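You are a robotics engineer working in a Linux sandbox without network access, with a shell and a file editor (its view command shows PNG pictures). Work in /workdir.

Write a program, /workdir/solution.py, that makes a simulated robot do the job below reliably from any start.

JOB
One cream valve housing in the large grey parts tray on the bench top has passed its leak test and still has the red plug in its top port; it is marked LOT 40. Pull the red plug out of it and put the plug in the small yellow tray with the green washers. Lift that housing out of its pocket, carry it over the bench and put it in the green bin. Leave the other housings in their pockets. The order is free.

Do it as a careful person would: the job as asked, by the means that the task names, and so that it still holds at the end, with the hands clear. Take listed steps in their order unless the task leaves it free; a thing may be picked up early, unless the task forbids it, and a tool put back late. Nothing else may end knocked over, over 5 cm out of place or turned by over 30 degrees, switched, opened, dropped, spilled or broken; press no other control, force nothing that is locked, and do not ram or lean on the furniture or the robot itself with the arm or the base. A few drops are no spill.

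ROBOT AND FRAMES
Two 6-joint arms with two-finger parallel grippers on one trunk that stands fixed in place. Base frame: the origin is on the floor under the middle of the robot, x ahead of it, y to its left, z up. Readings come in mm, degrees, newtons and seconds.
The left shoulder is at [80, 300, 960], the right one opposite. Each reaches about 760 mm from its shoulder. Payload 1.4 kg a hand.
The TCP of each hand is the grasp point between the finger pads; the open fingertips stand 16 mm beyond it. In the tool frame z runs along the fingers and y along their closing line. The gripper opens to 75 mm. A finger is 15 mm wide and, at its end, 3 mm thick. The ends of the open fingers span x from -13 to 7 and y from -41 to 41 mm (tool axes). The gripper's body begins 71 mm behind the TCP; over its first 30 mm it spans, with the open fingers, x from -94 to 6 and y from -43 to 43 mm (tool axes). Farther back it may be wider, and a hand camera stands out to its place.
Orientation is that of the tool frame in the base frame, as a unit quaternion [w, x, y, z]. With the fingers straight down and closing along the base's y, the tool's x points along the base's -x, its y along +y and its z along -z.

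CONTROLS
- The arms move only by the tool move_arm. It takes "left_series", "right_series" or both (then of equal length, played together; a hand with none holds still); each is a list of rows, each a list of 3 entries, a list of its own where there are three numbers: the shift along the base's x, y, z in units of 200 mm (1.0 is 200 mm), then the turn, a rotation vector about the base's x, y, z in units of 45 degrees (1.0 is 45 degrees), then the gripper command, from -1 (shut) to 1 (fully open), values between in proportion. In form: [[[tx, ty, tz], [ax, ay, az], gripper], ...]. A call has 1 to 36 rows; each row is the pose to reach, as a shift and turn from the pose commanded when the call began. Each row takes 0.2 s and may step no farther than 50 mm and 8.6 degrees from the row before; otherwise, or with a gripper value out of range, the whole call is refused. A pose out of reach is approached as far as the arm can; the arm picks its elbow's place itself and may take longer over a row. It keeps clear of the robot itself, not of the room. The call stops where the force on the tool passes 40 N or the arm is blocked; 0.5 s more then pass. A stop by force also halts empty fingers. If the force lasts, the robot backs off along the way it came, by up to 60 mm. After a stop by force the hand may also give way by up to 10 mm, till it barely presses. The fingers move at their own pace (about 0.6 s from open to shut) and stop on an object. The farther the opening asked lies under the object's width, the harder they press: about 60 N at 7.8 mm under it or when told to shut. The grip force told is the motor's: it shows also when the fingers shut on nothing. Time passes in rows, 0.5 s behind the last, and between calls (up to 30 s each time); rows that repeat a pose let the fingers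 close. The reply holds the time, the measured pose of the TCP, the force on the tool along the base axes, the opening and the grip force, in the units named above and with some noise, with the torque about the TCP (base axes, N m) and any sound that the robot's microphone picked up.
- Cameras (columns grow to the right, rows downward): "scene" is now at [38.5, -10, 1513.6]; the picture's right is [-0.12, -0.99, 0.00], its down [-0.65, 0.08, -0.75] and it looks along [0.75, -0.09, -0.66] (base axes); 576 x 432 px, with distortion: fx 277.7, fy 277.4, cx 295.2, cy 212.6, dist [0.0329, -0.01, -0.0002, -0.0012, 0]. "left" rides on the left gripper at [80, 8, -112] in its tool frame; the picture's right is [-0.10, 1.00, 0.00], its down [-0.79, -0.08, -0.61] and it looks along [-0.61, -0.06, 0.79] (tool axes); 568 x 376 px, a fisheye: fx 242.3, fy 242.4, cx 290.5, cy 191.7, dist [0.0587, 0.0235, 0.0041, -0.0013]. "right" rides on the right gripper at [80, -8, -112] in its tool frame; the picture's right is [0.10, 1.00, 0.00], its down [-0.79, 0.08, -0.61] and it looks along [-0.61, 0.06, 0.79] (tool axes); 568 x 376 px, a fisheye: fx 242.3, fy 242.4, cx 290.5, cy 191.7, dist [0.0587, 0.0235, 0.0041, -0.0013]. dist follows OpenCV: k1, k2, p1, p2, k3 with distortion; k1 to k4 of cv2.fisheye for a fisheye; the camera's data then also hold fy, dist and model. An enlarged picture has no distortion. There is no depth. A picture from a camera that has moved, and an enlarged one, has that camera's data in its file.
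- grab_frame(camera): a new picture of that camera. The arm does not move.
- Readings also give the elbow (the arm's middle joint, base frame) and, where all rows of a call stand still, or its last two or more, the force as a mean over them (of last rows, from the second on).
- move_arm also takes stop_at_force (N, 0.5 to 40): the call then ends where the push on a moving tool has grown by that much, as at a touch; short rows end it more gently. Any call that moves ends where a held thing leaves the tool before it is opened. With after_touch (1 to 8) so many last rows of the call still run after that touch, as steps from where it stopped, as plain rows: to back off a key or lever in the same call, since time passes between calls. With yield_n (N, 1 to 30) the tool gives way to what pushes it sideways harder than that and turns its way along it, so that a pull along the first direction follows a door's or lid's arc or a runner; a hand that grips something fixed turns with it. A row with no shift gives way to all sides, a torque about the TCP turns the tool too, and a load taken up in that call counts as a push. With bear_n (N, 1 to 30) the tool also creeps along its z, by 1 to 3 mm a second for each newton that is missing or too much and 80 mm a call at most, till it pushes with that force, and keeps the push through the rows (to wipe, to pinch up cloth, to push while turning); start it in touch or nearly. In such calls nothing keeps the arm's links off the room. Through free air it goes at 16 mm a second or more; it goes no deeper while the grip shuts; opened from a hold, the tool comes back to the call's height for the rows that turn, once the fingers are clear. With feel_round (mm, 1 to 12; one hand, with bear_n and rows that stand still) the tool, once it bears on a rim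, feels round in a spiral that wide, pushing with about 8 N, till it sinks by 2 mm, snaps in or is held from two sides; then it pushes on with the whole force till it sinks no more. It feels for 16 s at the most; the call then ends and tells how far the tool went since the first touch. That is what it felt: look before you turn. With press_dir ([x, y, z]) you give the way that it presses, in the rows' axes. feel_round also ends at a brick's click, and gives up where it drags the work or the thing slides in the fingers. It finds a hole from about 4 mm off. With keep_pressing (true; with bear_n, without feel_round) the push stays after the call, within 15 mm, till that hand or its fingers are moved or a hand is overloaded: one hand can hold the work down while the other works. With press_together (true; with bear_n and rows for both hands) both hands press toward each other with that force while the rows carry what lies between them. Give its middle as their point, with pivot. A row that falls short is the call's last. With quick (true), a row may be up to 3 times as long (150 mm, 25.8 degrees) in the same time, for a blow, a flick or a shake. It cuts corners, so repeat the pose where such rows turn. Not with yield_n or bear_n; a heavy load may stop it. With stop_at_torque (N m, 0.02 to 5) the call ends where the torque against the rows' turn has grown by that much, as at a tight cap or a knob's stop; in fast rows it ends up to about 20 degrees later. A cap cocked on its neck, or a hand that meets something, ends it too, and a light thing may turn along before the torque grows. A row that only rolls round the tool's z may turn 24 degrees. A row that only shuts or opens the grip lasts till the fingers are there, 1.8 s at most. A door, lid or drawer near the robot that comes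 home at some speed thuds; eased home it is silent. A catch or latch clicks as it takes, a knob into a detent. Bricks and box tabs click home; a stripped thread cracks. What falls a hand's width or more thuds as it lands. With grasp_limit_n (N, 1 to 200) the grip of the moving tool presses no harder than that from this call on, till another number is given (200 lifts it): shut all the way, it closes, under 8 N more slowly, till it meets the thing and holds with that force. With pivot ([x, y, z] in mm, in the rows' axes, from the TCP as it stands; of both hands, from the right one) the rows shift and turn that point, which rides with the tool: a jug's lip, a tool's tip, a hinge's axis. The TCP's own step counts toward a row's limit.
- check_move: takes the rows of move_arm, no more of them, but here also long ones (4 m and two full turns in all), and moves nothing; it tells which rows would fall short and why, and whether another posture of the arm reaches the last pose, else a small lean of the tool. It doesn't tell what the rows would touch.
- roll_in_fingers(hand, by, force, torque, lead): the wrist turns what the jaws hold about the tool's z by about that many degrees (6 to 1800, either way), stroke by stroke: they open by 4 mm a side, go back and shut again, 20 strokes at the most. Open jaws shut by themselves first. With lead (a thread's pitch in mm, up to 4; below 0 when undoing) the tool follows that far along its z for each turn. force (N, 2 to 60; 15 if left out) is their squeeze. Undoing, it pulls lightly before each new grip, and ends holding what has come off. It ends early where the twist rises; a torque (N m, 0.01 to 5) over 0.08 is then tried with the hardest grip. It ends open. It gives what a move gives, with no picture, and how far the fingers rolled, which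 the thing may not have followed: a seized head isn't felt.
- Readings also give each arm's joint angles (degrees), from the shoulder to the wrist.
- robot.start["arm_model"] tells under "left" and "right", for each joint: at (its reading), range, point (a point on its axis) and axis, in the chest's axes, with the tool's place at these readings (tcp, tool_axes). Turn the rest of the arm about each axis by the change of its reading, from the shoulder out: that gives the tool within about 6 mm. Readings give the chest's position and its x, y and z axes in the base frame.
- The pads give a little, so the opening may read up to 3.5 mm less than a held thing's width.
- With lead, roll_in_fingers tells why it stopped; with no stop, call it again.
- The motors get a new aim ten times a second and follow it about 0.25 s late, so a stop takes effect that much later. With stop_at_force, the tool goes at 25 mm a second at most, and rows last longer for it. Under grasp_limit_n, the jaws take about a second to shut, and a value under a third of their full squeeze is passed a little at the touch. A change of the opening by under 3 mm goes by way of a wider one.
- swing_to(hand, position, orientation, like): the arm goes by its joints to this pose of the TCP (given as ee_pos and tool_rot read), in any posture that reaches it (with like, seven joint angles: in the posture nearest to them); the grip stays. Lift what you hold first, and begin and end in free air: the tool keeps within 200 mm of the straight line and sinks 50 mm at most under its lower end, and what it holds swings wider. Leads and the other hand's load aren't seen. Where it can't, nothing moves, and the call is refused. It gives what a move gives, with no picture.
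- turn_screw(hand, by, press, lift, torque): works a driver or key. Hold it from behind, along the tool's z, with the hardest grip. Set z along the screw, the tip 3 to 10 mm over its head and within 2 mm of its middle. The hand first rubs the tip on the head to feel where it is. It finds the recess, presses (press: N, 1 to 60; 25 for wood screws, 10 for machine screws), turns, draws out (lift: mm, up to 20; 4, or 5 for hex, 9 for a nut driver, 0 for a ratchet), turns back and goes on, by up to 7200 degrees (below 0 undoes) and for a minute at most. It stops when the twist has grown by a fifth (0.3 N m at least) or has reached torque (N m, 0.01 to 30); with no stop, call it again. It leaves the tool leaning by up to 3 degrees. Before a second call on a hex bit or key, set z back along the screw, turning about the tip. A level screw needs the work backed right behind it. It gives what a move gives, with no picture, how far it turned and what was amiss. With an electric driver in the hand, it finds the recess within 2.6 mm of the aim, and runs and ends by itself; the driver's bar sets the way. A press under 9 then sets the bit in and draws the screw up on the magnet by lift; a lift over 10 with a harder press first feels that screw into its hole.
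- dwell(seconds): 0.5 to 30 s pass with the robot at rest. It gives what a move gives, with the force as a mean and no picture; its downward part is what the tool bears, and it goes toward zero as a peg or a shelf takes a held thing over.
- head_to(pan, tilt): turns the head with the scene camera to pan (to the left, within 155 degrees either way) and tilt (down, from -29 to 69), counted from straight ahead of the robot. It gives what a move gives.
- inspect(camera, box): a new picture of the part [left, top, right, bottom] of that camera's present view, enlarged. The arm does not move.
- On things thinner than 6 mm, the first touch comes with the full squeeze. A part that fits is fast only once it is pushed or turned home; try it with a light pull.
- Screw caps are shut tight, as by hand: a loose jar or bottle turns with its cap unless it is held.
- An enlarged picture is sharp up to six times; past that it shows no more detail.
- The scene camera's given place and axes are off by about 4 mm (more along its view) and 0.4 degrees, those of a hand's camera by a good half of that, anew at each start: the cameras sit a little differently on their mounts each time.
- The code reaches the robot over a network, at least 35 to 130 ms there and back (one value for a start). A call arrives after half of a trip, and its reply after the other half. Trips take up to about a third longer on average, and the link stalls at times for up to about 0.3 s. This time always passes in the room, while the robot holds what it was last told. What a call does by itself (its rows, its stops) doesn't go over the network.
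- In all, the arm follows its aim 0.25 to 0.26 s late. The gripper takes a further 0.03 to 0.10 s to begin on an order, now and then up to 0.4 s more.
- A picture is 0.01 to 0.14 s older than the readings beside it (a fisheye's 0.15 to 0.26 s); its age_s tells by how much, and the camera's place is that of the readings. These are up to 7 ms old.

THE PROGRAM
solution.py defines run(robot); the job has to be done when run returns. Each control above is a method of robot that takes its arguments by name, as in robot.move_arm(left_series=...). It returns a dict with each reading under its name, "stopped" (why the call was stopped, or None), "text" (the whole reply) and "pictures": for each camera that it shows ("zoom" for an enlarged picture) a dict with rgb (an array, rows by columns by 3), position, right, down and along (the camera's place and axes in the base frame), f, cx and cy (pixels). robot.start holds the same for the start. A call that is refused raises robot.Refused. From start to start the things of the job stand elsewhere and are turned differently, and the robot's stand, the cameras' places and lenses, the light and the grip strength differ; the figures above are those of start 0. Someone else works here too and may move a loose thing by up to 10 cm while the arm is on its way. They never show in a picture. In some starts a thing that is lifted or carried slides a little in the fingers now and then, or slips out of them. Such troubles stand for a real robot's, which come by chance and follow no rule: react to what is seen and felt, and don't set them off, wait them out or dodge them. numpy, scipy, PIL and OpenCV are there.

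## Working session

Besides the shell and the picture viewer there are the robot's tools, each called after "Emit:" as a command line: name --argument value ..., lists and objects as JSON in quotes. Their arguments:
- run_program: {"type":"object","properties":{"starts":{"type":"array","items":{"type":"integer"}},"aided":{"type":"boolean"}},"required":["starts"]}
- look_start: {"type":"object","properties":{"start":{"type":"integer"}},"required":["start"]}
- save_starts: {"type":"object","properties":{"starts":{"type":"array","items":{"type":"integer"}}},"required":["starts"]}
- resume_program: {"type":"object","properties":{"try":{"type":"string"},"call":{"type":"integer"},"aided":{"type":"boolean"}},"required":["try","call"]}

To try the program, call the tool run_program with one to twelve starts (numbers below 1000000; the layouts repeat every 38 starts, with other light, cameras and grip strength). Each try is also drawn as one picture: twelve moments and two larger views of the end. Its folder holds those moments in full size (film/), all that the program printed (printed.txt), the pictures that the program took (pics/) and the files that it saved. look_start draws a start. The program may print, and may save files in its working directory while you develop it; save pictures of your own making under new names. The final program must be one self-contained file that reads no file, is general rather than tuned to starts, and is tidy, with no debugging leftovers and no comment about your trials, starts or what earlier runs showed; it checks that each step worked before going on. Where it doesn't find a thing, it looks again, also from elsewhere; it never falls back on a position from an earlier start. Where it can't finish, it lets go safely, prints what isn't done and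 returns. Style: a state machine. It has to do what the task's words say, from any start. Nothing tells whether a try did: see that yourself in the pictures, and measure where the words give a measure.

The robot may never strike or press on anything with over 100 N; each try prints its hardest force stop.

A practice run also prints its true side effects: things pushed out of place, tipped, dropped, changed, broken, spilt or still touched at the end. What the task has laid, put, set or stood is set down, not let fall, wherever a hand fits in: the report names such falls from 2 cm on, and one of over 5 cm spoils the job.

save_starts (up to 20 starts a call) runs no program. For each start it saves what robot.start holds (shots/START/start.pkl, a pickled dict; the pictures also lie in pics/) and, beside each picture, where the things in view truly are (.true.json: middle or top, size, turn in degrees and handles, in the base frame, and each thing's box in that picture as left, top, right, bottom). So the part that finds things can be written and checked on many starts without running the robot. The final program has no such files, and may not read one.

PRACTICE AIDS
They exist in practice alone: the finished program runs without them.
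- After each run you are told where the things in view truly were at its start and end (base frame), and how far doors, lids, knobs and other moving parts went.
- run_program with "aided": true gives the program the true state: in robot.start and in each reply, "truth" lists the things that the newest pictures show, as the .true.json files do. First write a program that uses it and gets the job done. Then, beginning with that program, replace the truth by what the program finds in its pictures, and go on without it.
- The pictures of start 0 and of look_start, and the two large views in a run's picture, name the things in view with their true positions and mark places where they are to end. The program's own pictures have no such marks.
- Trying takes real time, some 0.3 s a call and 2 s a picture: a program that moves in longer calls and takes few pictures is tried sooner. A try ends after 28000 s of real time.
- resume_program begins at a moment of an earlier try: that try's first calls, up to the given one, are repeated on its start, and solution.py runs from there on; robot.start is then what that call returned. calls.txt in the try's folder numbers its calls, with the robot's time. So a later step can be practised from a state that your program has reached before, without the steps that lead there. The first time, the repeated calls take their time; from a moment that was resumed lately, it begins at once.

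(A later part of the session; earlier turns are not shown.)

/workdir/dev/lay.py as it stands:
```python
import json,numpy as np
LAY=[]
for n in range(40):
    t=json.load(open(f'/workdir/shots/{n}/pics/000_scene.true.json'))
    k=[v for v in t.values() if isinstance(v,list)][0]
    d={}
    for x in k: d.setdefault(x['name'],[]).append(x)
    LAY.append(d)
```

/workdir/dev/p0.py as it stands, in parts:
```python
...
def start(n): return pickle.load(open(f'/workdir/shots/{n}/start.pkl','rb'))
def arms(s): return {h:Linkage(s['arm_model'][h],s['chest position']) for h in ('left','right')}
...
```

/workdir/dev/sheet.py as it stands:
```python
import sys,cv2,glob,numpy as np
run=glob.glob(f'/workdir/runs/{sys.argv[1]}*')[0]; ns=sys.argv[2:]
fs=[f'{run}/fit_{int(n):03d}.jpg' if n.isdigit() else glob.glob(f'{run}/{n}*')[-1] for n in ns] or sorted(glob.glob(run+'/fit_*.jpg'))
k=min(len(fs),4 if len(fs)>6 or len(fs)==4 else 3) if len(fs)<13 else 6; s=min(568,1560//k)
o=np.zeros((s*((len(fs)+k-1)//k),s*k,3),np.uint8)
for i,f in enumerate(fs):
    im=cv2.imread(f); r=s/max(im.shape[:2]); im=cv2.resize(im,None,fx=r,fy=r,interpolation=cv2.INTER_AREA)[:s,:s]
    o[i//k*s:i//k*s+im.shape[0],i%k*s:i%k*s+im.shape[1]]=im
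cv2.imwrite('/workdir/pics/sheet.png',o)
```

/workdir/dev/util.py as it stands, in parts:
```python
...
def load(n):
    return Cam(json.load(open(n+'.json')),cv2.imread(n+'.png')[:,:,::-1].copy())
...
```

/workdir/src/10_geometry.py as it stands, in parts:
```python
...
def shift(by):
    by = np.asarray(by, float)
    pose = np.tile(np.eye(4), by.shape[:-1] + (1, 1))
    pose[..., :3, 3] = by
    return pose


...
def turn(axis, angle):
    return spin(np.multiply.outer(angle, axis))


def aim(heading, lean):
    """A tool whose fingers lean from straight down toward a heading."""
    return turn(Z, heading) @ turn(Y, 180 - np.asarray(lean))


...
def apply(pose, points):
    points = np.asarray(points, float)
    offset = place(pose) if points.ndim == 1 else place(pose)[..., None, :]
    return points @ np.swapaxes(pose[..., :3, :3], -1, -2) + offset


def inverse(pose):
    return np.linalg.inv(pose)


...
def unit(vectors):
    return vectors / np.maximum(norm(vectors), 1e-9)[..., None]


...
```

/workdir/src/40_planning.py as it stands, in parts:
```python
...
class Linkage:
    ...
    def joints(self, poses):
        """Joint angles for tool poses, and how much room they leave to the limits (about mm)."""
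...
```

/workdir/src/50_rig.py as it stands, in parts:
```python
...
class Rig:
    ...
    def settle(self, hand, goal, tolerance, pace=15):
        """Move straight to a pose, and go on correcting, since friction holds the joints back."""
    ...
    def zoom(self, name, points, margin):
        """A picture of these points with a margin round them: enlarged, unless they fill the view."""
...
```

```bash
cd /workdir; grep -h MOVED runs/016*/trace.txt; for s in 2 3 8; do echo == $s; awk '/STATE hand_over/{f=1} f' runs/016_start$s/trace.txt | cut -c1-170 | tail -32; done
```

```text
138  151.2    MOVED green parts bin [448.0, -339.0, 962.0] -140.0 -> [452.0, -343.0, 972.0] -140.0
139  152.6    MOVED green parts bin [452.0, -343.0, 972.0] -140.0 -> [471.0, -379.0, 989.0] -134.0
140  153.7    MOVED green parts bin [471.0, -379.0, 989.0] -134.0 -> [478.0, -389.0, 962.0] -133.0
== 2
 98  103.8   travel left [476,158,1064][69,21,122] [2, 3, 6, -2, 2, -2]
 98  103.8   search [6, 4, -5, -2, -6, -7] -0.5 0.2s
 99  108.2   travel right [495,-25,1081][-32,32,-115] [-3, 2, 5, 0, 0, -1]
101  109.3   see right housing OK [520,125,1026][-62,15,51] [0.73] d [6, -1, -19, -2, 1, -1] ([513.0, 124.0, 1033.0], -62.0, 51)
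104  111.8   see right housing OK [520,124,1026][-63,16,51] [0.74] d [1, -1, 0, 0, 0, -1] ([513.0, 124.0, 1033.0], -62.0, 51)
109  116.3   see right housing OK [519,125,1027][-63,16,51] [0.78] d [-2, 1, 1, 1, 0, 0] ([513.0, 124.0, 1033.0], -62.0, 51)
115  122.5   settle right [-0.3 -0.  -0.1 -0.  -0.  -0. ] room 106
116  123.9   grip right 0 27.1 [524,57,1029][-36,33,-117]
117  125.1   grip left 75 75.1 [479,159,1072][66,22,122]
119  130.2   travel left [290,490,1130][-165,50,-180] [-2, 2, -4, 0, 0, 0]
121  131.3   see right housing OK [515,125,1019][-63,16,50] [0.79, 0.49, 0.64, 0.44, 0.54, 0.65, 0.33] d [-2, 2, -3, 0, 0, 0] ([509.0, 123.0, 1024.0], -63.0, 51)
121  131.3   held right [62,1,34][-1,30,180] 26.5
121  131.3 STATE stow_housing
123  131.3   see scene bin OK [495,-397,900][40,0,0] [0.5, 0.5, 0.08, 0.11] d [-74, 55, 0, 0, 0, 40] ([448.0, -339.0, 962.0], -140.0, 0)
123  131.3   search [1, 17, -128, -30, 16, -33, 5, 25] 9.0 0.3s
123  131.3   search [-5, -7, 90, -7, 1, -31, 17, 23] 21.7 0.3s
123  131.3   search [0, -9, -4, -4, -8, -5] -0.5 0.2s
125  138.9   travel right [427,-344,1170][119,39,161] [-1, 6, -14, 0, 2, 1]
127  140.1   see right housing OK [474,-383,1135][130,10,-13] [0.8, 0.68, 0.6, 0.49, 0.43, 0.39, 0.25] d [-1, 0, 1, 0, 0, 0] ([475.0, -382.0, 1139.0], 129.0, 20)
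127  140.1   held right [60,2,33][0,29,180] 26.5
129  141.6   see right bin OK [486,-397,892][-139,0,0] [0.64, 0.51] d [-8, -1, -8, 0, 0, -179] ([448.0, -339.0, 962.0], -140.0, 0)
129  141.6   search [0, 1, -90, -11, 0, -7, 21, 31] 22.3 0.4s
129  141.6   search [-1, -15, 54, -30, 11, -32, 5, 30] 10.3 0.4s
133  145.6   see right bin OK [487,-397,892][-139,0,0] [0.65] d [1, 1, 1, 0, 0, 0] ([448.0, -339.0, 962.0], -140.0, 0)
137  149.4   see right bin OK [489,-395,892][-139,0,0] [0.52] d [2, 1, 0, 0, 0, 0] ([448.0, -339.0, 962.0], -140.0, 0)
138  151.2    MOVED green parts bin [448.0, -339.0, 962.0] -140.0 -> [452.0, -343.0, 972.0] -140.0
139  152.6    MOVED green parts bin [452.0, -343.0, 972.0] -140.0 -> [471.0, -379.0, 989.0] -134.0
140  153.7    MOVED green parts bin [471.0, -379.0, 989.0] -134.0 -> [478.0, -389.0, 962.0] -133.0
144  156.9   see right bin OK [474,-394,896][-132,-2,0] [1.0] d [-15, 2, 4, -1, 2, 7] ([478.0, -389.0, 962.0], -133.0, 0)
146  159.9   settle right [ 0.9 -1.2  0.4  0.  -0.1  0.3] room 47
147  161.2   grip right 41 40.5 [438,-358,994][139,18,-178]
151  167.3   travel right [290,-490,1130][165,50,180] [-1, -1, 9, 1, -1, 0]
== 3
 95   90.3   see left housing OK [437,222,1044][-13,3,1] [0.79, 0.83, 0.45, 0.57, 0.39, 0.25, 0.07] d [0, 1, 0, 0, 0, 0] ([434.0, 219.0, 1051.0], -14.0, 4)
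 95   90.3   held left [-55,-2,16][179,65,179] 37.5
 95   90.3   search [517, 175, 1059, -52, 10, 62] 46.0 0.2s
 95   90.3   search [5, -8, -3, -12, -4, 5] -0.6 0.1s
 96   94.4   travel right [290,-490,1130][165,50,180] [0, -2, 6, -1, -1, 0]
 96   94.4   search [-15, -9, -7, -6, -27, -4] -1.1 0.2s
 97   97.6   travel left [472,207,1074][69,20,112] [2, 3, -2, -2, 2, -2]
 98  102.2   travel right [503,24,1097][-27,24,-113] [-1, -3, -1, -1, 1, -1]
100  103.2   see right housing OK [510,172,1069][-51,9,62] [0.72] d [-6, -3, 12, 1, -3, 3] ([514.0, 177.0, 1062.0], -51.0, 62)
103  105.8   see right housing OK [510,175,1068][-50,9,61] [0.74] d [0, 3, -1, -1, 1, 2] ([513.0, 177.0, 1062.0], -51.0, 62)
111  113.0   settle right [-0.5 -0.1 -0.7 -0.   0.2 -0.1] room 65
112  114.2   grip right 0 31.1 [526,110,1076][-22,22,-112]
113  115.4   grip left 75 74.4 [477,210,1078][67,22,112]
115  120.3   travel left [290,490,1130][-165,50,-180] [-3, 0, -4, 0, 0, -1]
117  121.4   see right housing OK [510,174,1069][-49,9,60] [0.52, 0.79, 0.56, 0.54, 0.48, 0.37, 0.37] d [1, -1, 3, 0, 0, 1] ([513.0, 176.0, 1061.0], -50.0, 62)
117  121.4   held right [57,-3,34][0,29,-180] 31.1
117  121.4 STATE stow_housing
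118  121.4   search [3, 3, -91, -10, -1, -26, -19, 24] 22.4 0.4s
118  121.4   search [-22, -21, 45, -30, 7, -26, 13, 37] -5.1 0.3s
118  121.4   search [5, -7, -1, 1, 0, 0] -0.3 0.2s
119  127.1   travel right [405,-211,1171][171,42,169] [-4, 1, 2, -2, 2, 1]
121  128.1   see right housing OK [463,-211,1153][177,12,-7] [0.84, 0.76, 0.58, 0.55, 0.43, 0.59, 0.37] d [-1, 0, 2, 0, 0, 0] ([466.0, -211.0, 1145.0], 174.0, 13)
121  128.1   held right [56,-2,32][0,29,-180] 31.1
123  129.5   see right bin OK [487,-197,902][-91,-2,0] [0.97, 0.75] d [8, -2, 3, -2, -1, 2] ([482.0, -191.0, 962.0], -92.0, 0)
123  129.5   search [-3, 6, -87, -6, 0, -31, -24, 19] 21.9 0.4s
123  129.5   search [-20, -27, 45, -30, 6, -40, -18, 39] -7.7 0.3s
127  132.9   see right bin OK [487,-195,902][-91,-2,0] [0.97] d [0, 1, 0, 0, 0, 0] ([482.0, -191.0, 962.0], -92.0, 0)
133  137.9   see right bin OK [486,-193,902][-90,-2,0] [0.96] d [-1, 3, 1, 0, 0, 0] ([482.0, -191.0, 962.0], -92.0, 0)
137  141.4   see right bin OK [485,-191,902][-90,-2,0] [0.95] d [0, 2, 0, 0, 0, 0] ([482.0, -191.0, 962.0], -92.0, 0)
146  149.4   settle right [ 0.4  1.1  2.7  0.2 -0.3  0.1] room 72
147  150.3    TEXT ['stops so far: 1, the hardest at 40 N', 'stopped in row 1 (right hand): the force on the tool passed its limit at 40 N (the readings are from after th
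147  150.3 SETBACK in grip a move was stopped: stopped in row 1 (right hand): the force on the tool passed its limit at 40 N (the readings are from after the stop); the c
== 8
 79   79.9   search [528, 203, 1051, -72, 10, 62] 46.2 0.1s
 79   79.9   search [6, -19, -3, -2, 4, 1] -0.7 0.2s
 80   84.2   travel right [290,-490,1130][165,50,180] [1, -3, 7, 1, -1, -1]
 80   84.2   search [-3, -6, -9, -1, -3, -2] -0.4 0.3s
 81   87.7   travel left [502,244,1067][59,16,114] [-1, 2, -4, -1, 3, 0]
 82   92.0   travel right [465,67,1087][-46,24,-113] [-3, 1, 2, 0, 0, 0]
 84   93.1   see right housing OK [536,206,1043][-74,15,57] [0.74] d [9, 1, -3, 5, 3, 0] ([538.0, 206.0, 1038.0], -63.0, 63)
 88   96.9   see right housing OK [540,208,1042][-71,16,58] [0.7] d [4, 1, -1, 1, 0, 2] ([538.0, 206.0, 1038.0], -63.0, 63)
 91   98.8   see right housing OK [539,206,1043][-69,17,59] [0.77] d [-1, -2, 1, 1, 0, 2] ([538.0, 206.0, 1038.0], -63.0, 63)
 95  102.8   settle right [ 0.3  0.5  0.9  0.3 -0.1  0. ] room 84
 96  104.2   grip right 0 31.7 [534,139,1042][-40,31,-108]
 97  105.4   grip left 75 75.1 [503,245,1067][59,18,115]
 99  110.5   travel left [290,490,1130][-165,50,-180] [-1, 0, -2, 0, 0, 0]
101  111.6   see right housing OK [534,201,1041][-68,18,59] [0.63, 0.72, 0.5, 0.46, 0.44, 0.46, 0.27] d [-4, -5, 2, 1, 0, 1] ([538.0, 206.0, 1034.0], -63.0, 63)
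101  111.6   held right [56,0,28][0,29,180] 31.7
101  111.6 STATE stow_housing
103  111.6   see scene bin OK [570,-239,900][160,0,0] [0.8, 0.32, 0.23, 0.16] d [-59, 44, 0, 0, 0, 160] ([553.0, -236.0, 962.0], 160.0, 0)
103  111.6   search [-2, -9, -71, -30, -22, -62, -31, 28] 12.7 0.4s
103  111.6   search [1, -5, 103, -13, 18, -44, 7, 37] 14.1 0.3s
103  111.6   search [5, -11, -16, -5, -2, 10] -0.8 0.2s
104  117.7   travel right [511,-273,1176][-80,12,-124] [2, 5, -13, 0, 2, 0]
106  118.8   see right housing OK [549,-220,1140][-103,-4,53] [0.86, 0.86, 0.39, 0.48, 0.43, 0.68, 0.26] d [2, 1, -1, 1, 0, 1] ([551.0, -218.0, 1139.0], -98.0, 54)
106  118.8   held right [56,0,31][0,28,180] 31.7
108  120.1   see right bin OK [551,-225,895][-22,2,1] [0.38, 0.8] d [-19, 14, -5, 2, -3, 178] ([553.0, -236.0, 962.0], 160.0, 0)
108  120.1   search [8, 5, -86, -4, 11, -35, -24, 29] 19.3 0.3s
108  120.1   search [-1, 3, 115, -30, -20, -42, -17, 26] 14.4 0.3s
112  123.9   see right bin OK [550,-225,896][-22,2,1] [0.83] d [-1, 0, 1, 0, 0, 0] ([553.0, -236.0, 962.0], 160.0, 0)
116  127.5   see right bin OK [551,-226,896][-22,2,1] [0.98] d [1, -1, 1, 0, 0, 0] ([553.0, -236.0, 962.0], 160.0, 0)
119  130.4   see right bin OK [552,-228,897][-23,2,0] [0.91] d [1, -2, 1, -1, 0, -1] ([553.0, -236.0, 962.0], 160.0, 0)
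128  138.5   settle right [ 1.9 -0.1  4.5  0.1 -1.  -0.1] room 30
129  139.4    TEXT ['stops so far: 1, the hardest at 40 N', 'stopped in row 1 (right hand): the force on the tool passed its limit at 40 N (the readings are from after th
129  139.4 SETBACK in grip a move was stopped: stopped in row 1 (right hand): the force on the tool passed its limit at 40 N (the readings are from after the stop); the c
```

View /workdir/runs/016_start2/film.png

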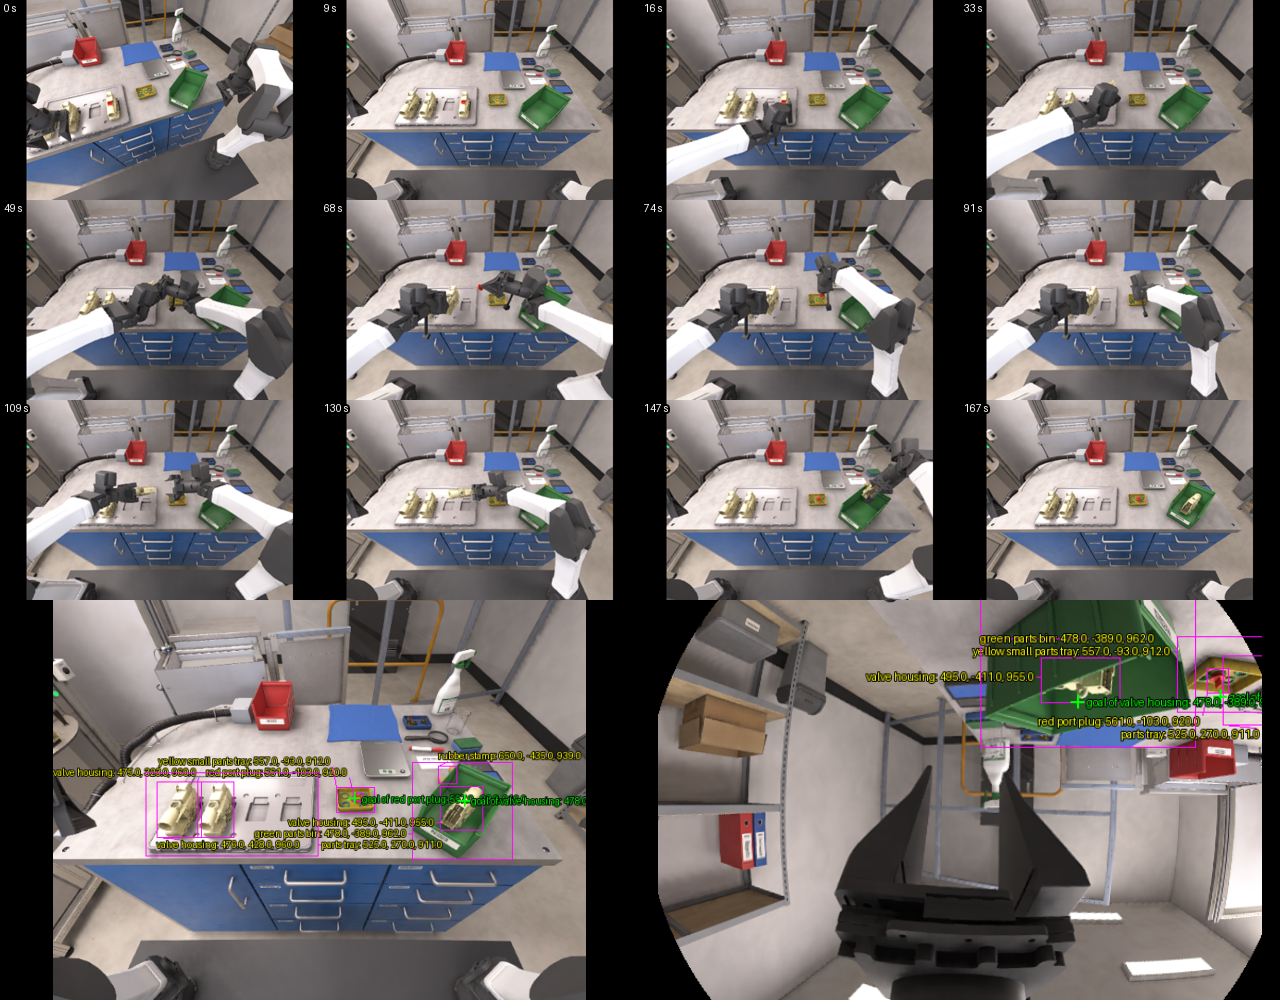

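```bash
cd /workdir && python3 dev/sheet.py 016_start2 123 129 133 137 144
```

```text
(no output)
```

View /workdir/pics/sheet.png

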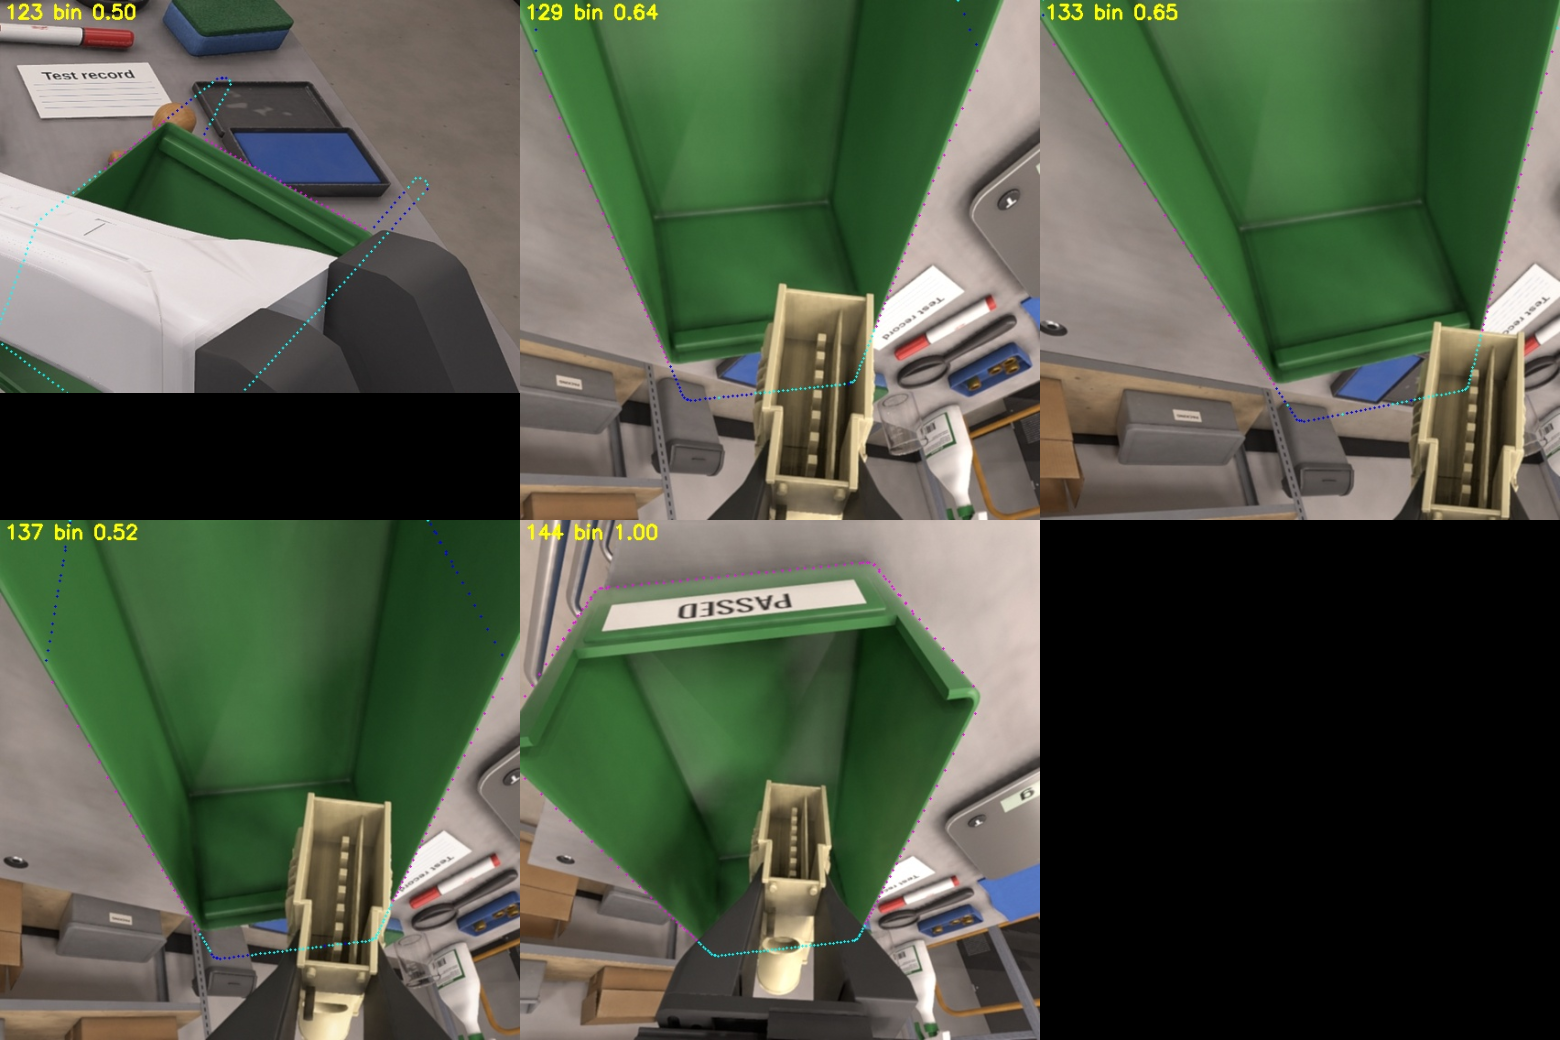

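```bash
cd /workdir && for s in 4 6; do echo == $s; awk '/STATE lift/{f=1} f' runs/016_start$s/trace.txt | cut -c1-170 | tail -32; tail -12 runs/016_start$s/calls.txt; done; ls runs/016_start4/film
```

```text
== 4
 12    8.9 STATE lift_housing
 13   12.7   travel left [382,211,1026][-180,65,-180] [2, 0, 3, 1, 0, 0]
 16   13.7   see left housing OK [512,207,981][0,-1,-1] [0.79] d [-20, -3, 19, -1, -1, 0] ([526.0, 213.0, 960.0], 0.0, 0)
 19   16.1   see left housing OK [513,205,982][0,-1,-1] [0.75] d [1, -2, 1, 0, -1, 0] ([526.0, 213.0, 960.0], 0.0, 0)
 23   19.9   see left housing OK [514,211,979][0,-2,-1] [0.82] d [2, 5, -3, 0, 0, 0] ([526.0, 213.0, 960.0], 0.0, 0)
 27   22.8   see left housing OK [512,214,979][1,-2,-1] [0.66] d [-2, 3, 0, 0, 0, 1] ([526.0, 213.0, 960.0], 0.0, 0)
 29   25.3   settle left [ 0.8  0.1 -0.   0.1 -0.3  0. ] room 103
 30   26.7   grip left 0 37.9 [462,213,995][-176,67,-177]
 33   29.9   see left housing OK [513,218,1036][1,1,-1] [0.8, 0.81, 0.37, 0.37, 0.25, 0.35, 0.13] d [3, 3, -3, 0, 0, 0] ([523.0, 216.0, 1019.0], 0.0, 3)
 33   29.9   held left [-53,-4,20][179,65,179] 37.9
 33   29.9 STATE pull_plug
 33   29.9   search [490, 131, 1065, -36, 11, 51] 45.9 0.2s
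 34   33.2   travel left [439,146,1084][90,28,120] [2, 4, 1, -1, 2, -1]
 35   37.0   travel right [413,30,1094][104,75,53] [2, -1, 7, 1, -2, 0]
 38   38.1   see right housing OK [492,137,1060][-38,18,50] [0.96] d [1, 4, -5, 4, 5, -1] ([497.0, 132.0, 1041.0], -39.0, 50)
 42   41.7   see right housing OK [492,137,1059][-39,18,50] [0.94] d [-1, -1, -1, 0, 0, -1] ([497.0, 132.0, 1042.0], -39.0, 50)
 45   44.0   see right housing OK [492,137,1059][-39,18,49] [0.93] d [0, 0, 0, 0, 0, 0] ([497.0, 132.0, 1042.0], -39.0, 50)
 46   45.2   settle right [ 0.7 -0.4  0.1  0.1  0.2 -0.3] room 94
 47   46.4   grip right 0 3.2 [469,103,1086][114,69,65]
 53   52.4    TEXT ['heard: pop']
 56   54.9   see right plug OK [426,57,1120][-36,18,53] [0.99, 0.97, 0.96, 0.72, 0.71, 0.75, 0.75] d [0, 0, -1, 0, 0, 0] ([430.0, 55.0, 1104.0], -37.0, 52)
 56   54.9   held right [0,-6,15][-91,50,179] 3.2
 56   54.9 STATE stow_plug
 56   54.9   search [-15, -8, -17, -24, -4, -1] -1.1 0.3s
 57   58.8   travel left [450,280,1070][164,65,179] [6, 2, 15, 2, -1, 2]
 58   58.8   search [-6, -4, -180, 24, -3, 15, 62, 29] 18.1 0.4s
 59   58.8 SETBACK in call the housing slipped out of the left hand
48 47.4 s move_arm
49 48.4 s move_arm
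50 49.4 s move_arm
51 50.4 s move_arm
52 51.4 s move_arm
53 52.4 s move_arm
54 53.8 s move_arm
55 54.9 s dwell
56 55.0 s inspect
57 58.8 s move_arm
58 58.9 s grab_frame
59 60.2 s move_arm
== 6
 12    7.4 STATE lift_housing
 13   11.2   travel left [423,162,1023][-180,65,-180] [1, -3, 6, 0, -1, 0]
 16   12.3   see left housing OK [573,158,968][2,0,-1] [0.77] d [0, -5, 9, -1, 0, 1] ([576.0, 163.0, 960.0], 0.0, 0)
 22   17.6   see left housing OK [575,162,968][2,0,-2] [0.65] d [2, 5, 0, -1, 0, 1] ([576.0, 163.0, 960.0], 0.0, 0)
 26   21.7   settle left [ 0.4  0.9 -0.3  0.1  0.1  0.1] room 147
 27   23.0   grip left 0 37.7 [524,161,985][-173,64,-175]
 28   23.0 SETBACK in call the housing slipped out of the left hand
17 14.3 s move_arm
18 15.1 s move_arm
19 15.8 s move_arm
20 16.6 s move_arm
21 17.6 s dwell
22 17.7 s inspect
23 19.4 s move_arm
24 20.1 s move_arm
25 20.9 s move_arm
26 21.7 s move_arm
27 23.0 s move_arm
28 25.3 s move_arm
00_0s.png
01_5s.png
02_10s.png
03_10s.png
04_10s.png
05_22s.png
06_27s.png
07_38s.png
08_44s.png
09_49s.png
10_59s.png
11_60s.png
```

View /workdir/runs/016_start4/film.png

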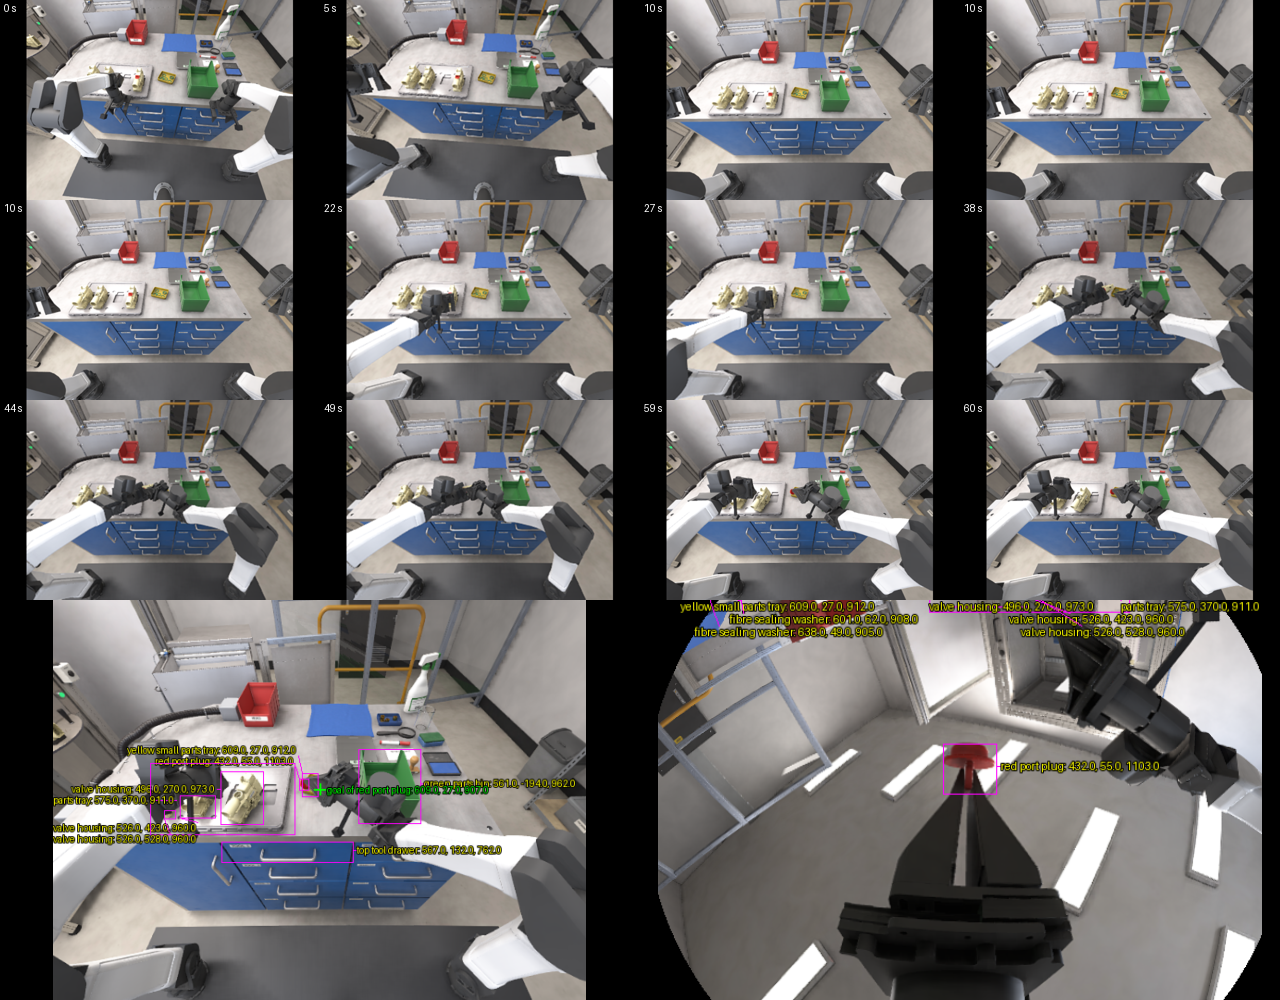

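```bash
cd /workdir && python3 dev/sheet.py 014_start0 16 33 88 96 104 110; cat > dev/q3.py <<'E'
exec(open('/workdir/dev/p0.py').read())
A=arms(start(0))['left']
print('limits',A.limits)
for z in (930,960,1040):
  for lean in (-15,0,10,20,30,45,60):
    r=np.arange(150,800,5); T=shift(np.c_[80+r,300+0*r,z+0*r])@aim(0,lean); room=A.joints(T)[1]
    ok=r[room>8]; print(z,lean,(ok.min(),ok.max()) if len(ok) else None,end=' | ')
  print()
for side in (15,30,45,60):
  for lean in (0,15,30,45):
    r=np.arange(150,800,5); T=shift(np.c_[80+r,300+0*r,930+0*r])@turn(Y,-lean)@turn(X,side)@aim(0,0); room=A.joints(T)[1]
    ok=r[room>8]; print('side',side,lean,(ok.min(),ok.max()) if len(ok) else None,end=' | ')
  print()
E
python3 dev/q3.py | sed 's/np.int64//g'
```

```text
limits [[-148.  173.]
 [ -88.  118.]
 [   2.  175.]
 [ -88.   88.]
 [   2.  178.]
 [-118.  118.]]
930 -15 ((150), (290)) | 930 0 ((150), (405)) | 930 10 ((150), (455)) | 930 20 ((150), (500)) | 930 30 ((150), (545)) | 930 45 ((150), (615)) | 930 60 ((155), (675)) | 
960 -15 ((150), (230)) | 960 0 ((150), (370)) | 960 10 ((150), (440)) | 960 20 ((150), (485)) | 960 30 ((150), (535)) | 960 45 ((150), (605)) | 960 60 ((150), (665)) | 
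1040 -15 None | 1040 0 None | 1040 10 ((150), (335)) | 1040 20 ((150), (430)) | 1040 30 ((150), (480)) | 1040 45 ((150), (560)) | 1040 60 ((150), (635)) | 
side 15 0 ((150), (400)) | side 15 15 ((150), (475)) | side 15 30 ((150), (545)) | side 15 45 ((150), (610)) | 
side 30 0 ((150), (385)) | side 30 15 ((150), (465)) | side 30 30 ((150), (530)) | side 30 45 ((150), (595)) | 
side 45 0 ((150), (355)) | side 45 15 ((150), (450)) | side 45 30 ((150), (505)) | side 45 45 ((150), (565)) | 
side 60 0 None | side 60 15 ((150), (375)) | side 60 30 ((150), (470)) | side 60 45 ((160), (520)) | 
```

View /workdir/pics/sheet.png

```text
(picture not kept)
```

```bash
cd /workdir
ls runs | tr '\n' ' '; cat > dev/q4.py <<'E'
exec(open('/workdir/dev/p0.py').read())
# list saved fits where the housing is seen from its side
out=[]
for f in sorted(glob.glob('/workdir/runs/01[456]*/fit_*.pkl')):
    d=pickle.load(open(f,'rb'))
    if d['name']!='housing' or d['cam']=='scene': continue
    e=apply(inverse(d['pose']),d['picture']['position']); out.append((f.split('runs/')[1],e.round(),round(d['q'],2),d['picture']['rgb'].shape))
out.sort(key=lambda o:-abs(unit(o[1])[1]))
for o in out[:12]: print(o)
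print(len(out))
E
python3 dev/q4.py
```

```text
002_start1 004_start0 005_start0 006_start0 007_start0 008_start0 009_start0 010_start0 011_start0 012_start1 012_start10 012_start4 012_start9 013_start1 013_start4 013_start9 014_start0 015_start2 015_start30 015_start35 015_start5 016_start1 016_start2 016_start3 016_start4 016_start5 016_start6 016_start7 016_start8 ('016_start5/fit_044.pkl', array([   4., -152.,   73.]), np.float64(0.9), (568, 568, 3))
('015_start35/fit_045.pkl', array([   5., -152.,   73.]), np.float64(0.92), (568, 568, 3))
('016_start7/fit_046.pkl', array([   2., -153.,   74.]), np.float64(0.81), (568, 568, 3))
('016_start2/fit_047.pkl', array([   3., -151.,   73.]), np.float64(0.71), (568, 568, 3))
('016_start4/fit_045.pkl', array([   3., -150.,   73.]), np.float64(0.93), (568, 568, 3))
('016_start8/fit_039.pkl', array([   5., -152.,   74.]), np.float64(0.81), (568, 568, 3))
('016_start3/fit_053.pkl', array([   3., -149.,   73.]), np.float64(0.91), (568, 568, 3))
('016_start1/fit_048.pkl', array([   5., -151.,   74.]), np.float64(0.77), (568, 568, 3))
('015_start2/fit_043.pkl', array([   5., -150.,   74.]), np.float64(0.75), (568, 568, 3))
('015_start35/fit_042.pkl', array([   4., -169.,   87.]), np.float64(0.9), (568, 568, 3))
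('016_start8/fit_035.pkl', array([   3., -166.,   86.]), np.float64(0.84), (568, 568, 3))
('016_start2/fit_044.pkl', array([   3., -165.,   88.]), np.float64(0.74), (568, 568, 3))
107
```

```bash
cd /workdir && ls runs/008_start0/pics | grep png | tr '\n' ' '; python3 - <<'E'
import cv2,glob,numpy as np
fs=[f for f in sorted(glob.glob('/workdir/runs/008_start0/pics/*zoom.png'))]
print(len(fs))
fs=fs[-12:]
o=np.zeros((3*400,4*400,3),np.uint8)
for i,f in enumerate(fs):
    im=cv2.imread(f); r=400/max(im.shape[:2]); im=cv2.resize(im,None,fx=r,fy=r,interpolation=cv2.INTER_AREA)[:400,:400]
    cv2.putText(im,f.split('/')[-1][:3],(5,20),0,.7,(0,255,255),2)
    o[i//4*400:i//4*400+im.shape[0],i%4*400:i%4*400+im.shape[1]]=im
cv2.imwrite('/workdir/pics/sheet.png',o)
E
```

```text
000_left.png 000_right.png 000_scene.png 014_left.png 015_zoom.png 023_left.png 024_zoom.png 028_left.png 029_zoom.png 039_left.png 040_zoom.png 042_left.png 043_zoom.png 049_scene.png 050_zoom.png 051_right.png 052_zoom.png 056_scene.png 057_zoom.png 058_right.png 059_zoom.png 063_scene.png 064_zoom.png 065_right.png 066_zoom.png 070_scene.png 071_zoom.png 072_right.png 073_zoom.png 078_scene.png 079_zoom.png 080_right.png 081_zoom.png 086_scene.png 087_zoom.png 088_right.png 089_zoom.png 093_scene.png 094_zoom.png 095_right.png 096_zoom.png 101_scene.png 102_zoom.png 103_right.png 104_zoom.png 108_scene.png 109_zoom.png 110_right.png 111_zoom.png 23
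```

View /workdir/pics/sheet.png

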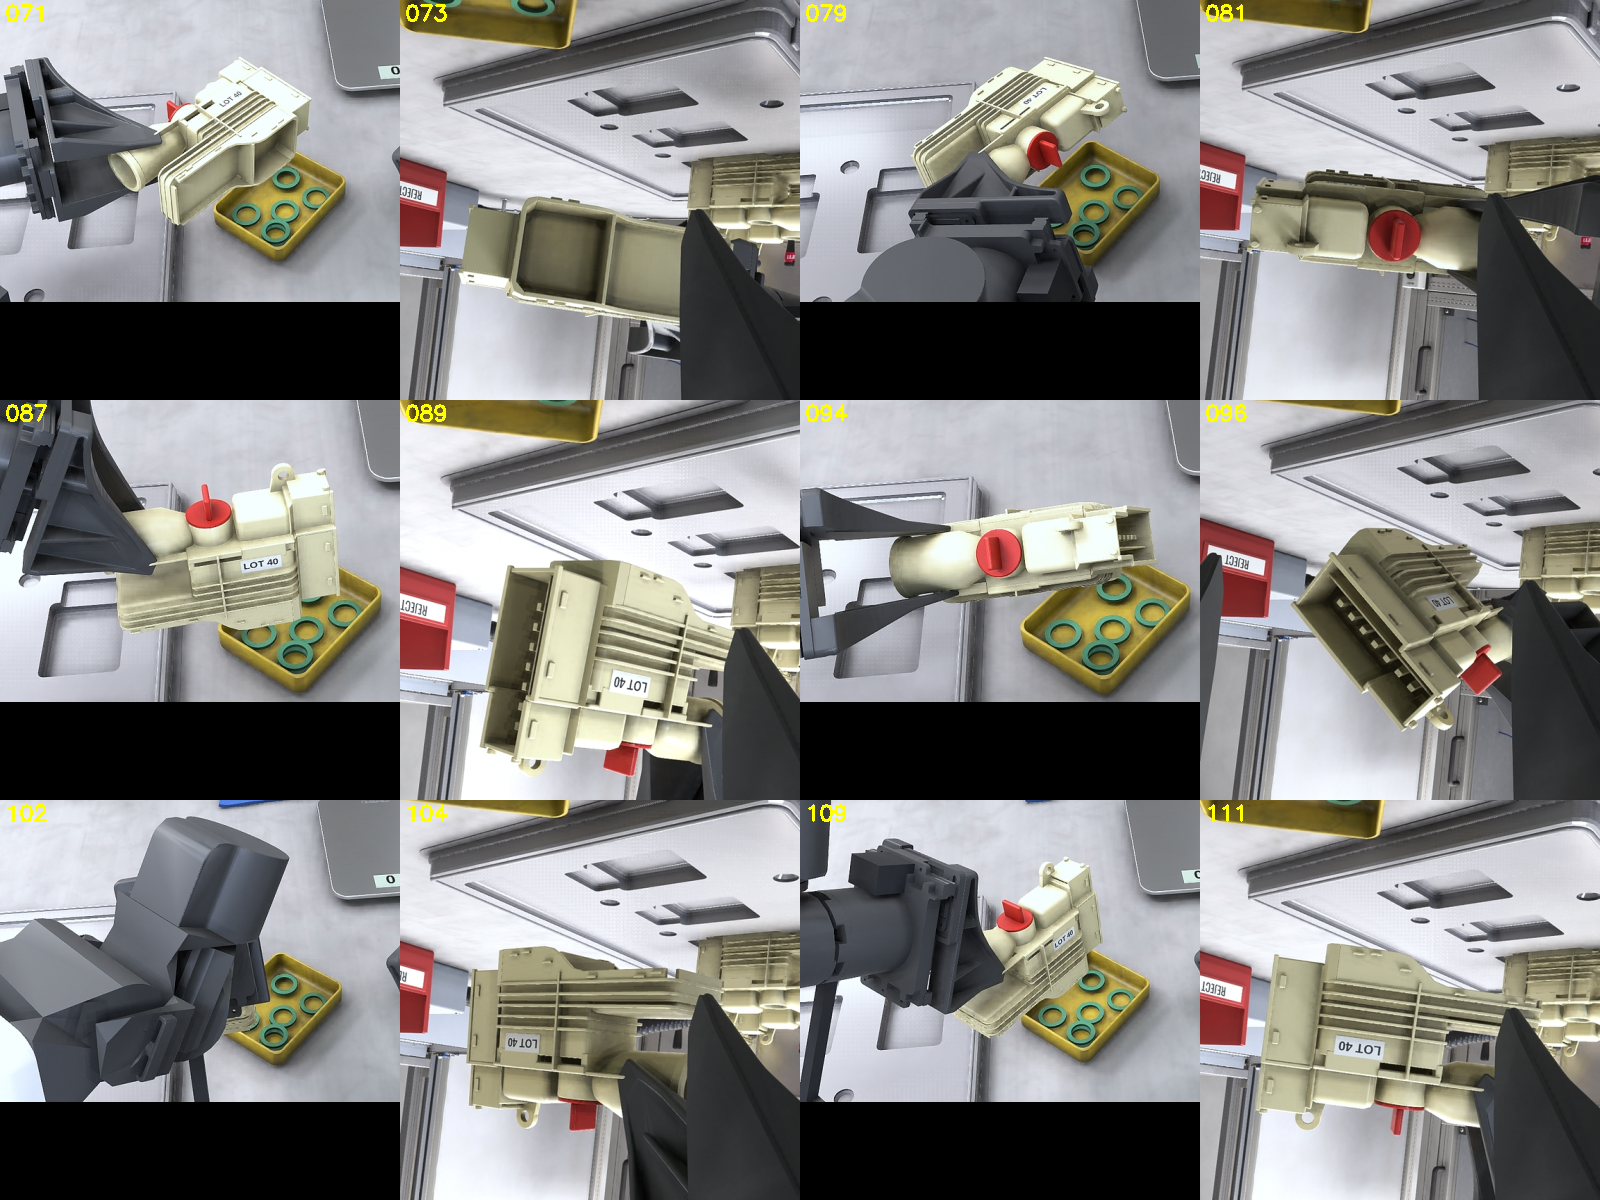

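```bash
cd /workdir
cat > dev/x1.py <<'E'
def run(robot):
    def show(tag,r): print(tag, r['time'], r['right_ee_pos'], r['right_ft_force'], r['right_grip_width'], r['stopped'])
    r=robot.dwell(seconds=.5); show('start',r)
    for k in range(8):
        r=robot.move_arm(right_series=[[[0,0,-z/200],[0,0,0],-1] for z in (4,8,12,16)], stop_at_force=6); show('down',r)
        if r['stopped'] and k>4: break
    r=robot.dwell(seconds=.5); show('rest',r)
    r=robot.move_arm(right_series=[[[0,0,0],[0,0,0],.2]]*2); show('open',r)
E
cp dev/x1.py solution.py
```

```text
(no output)
```

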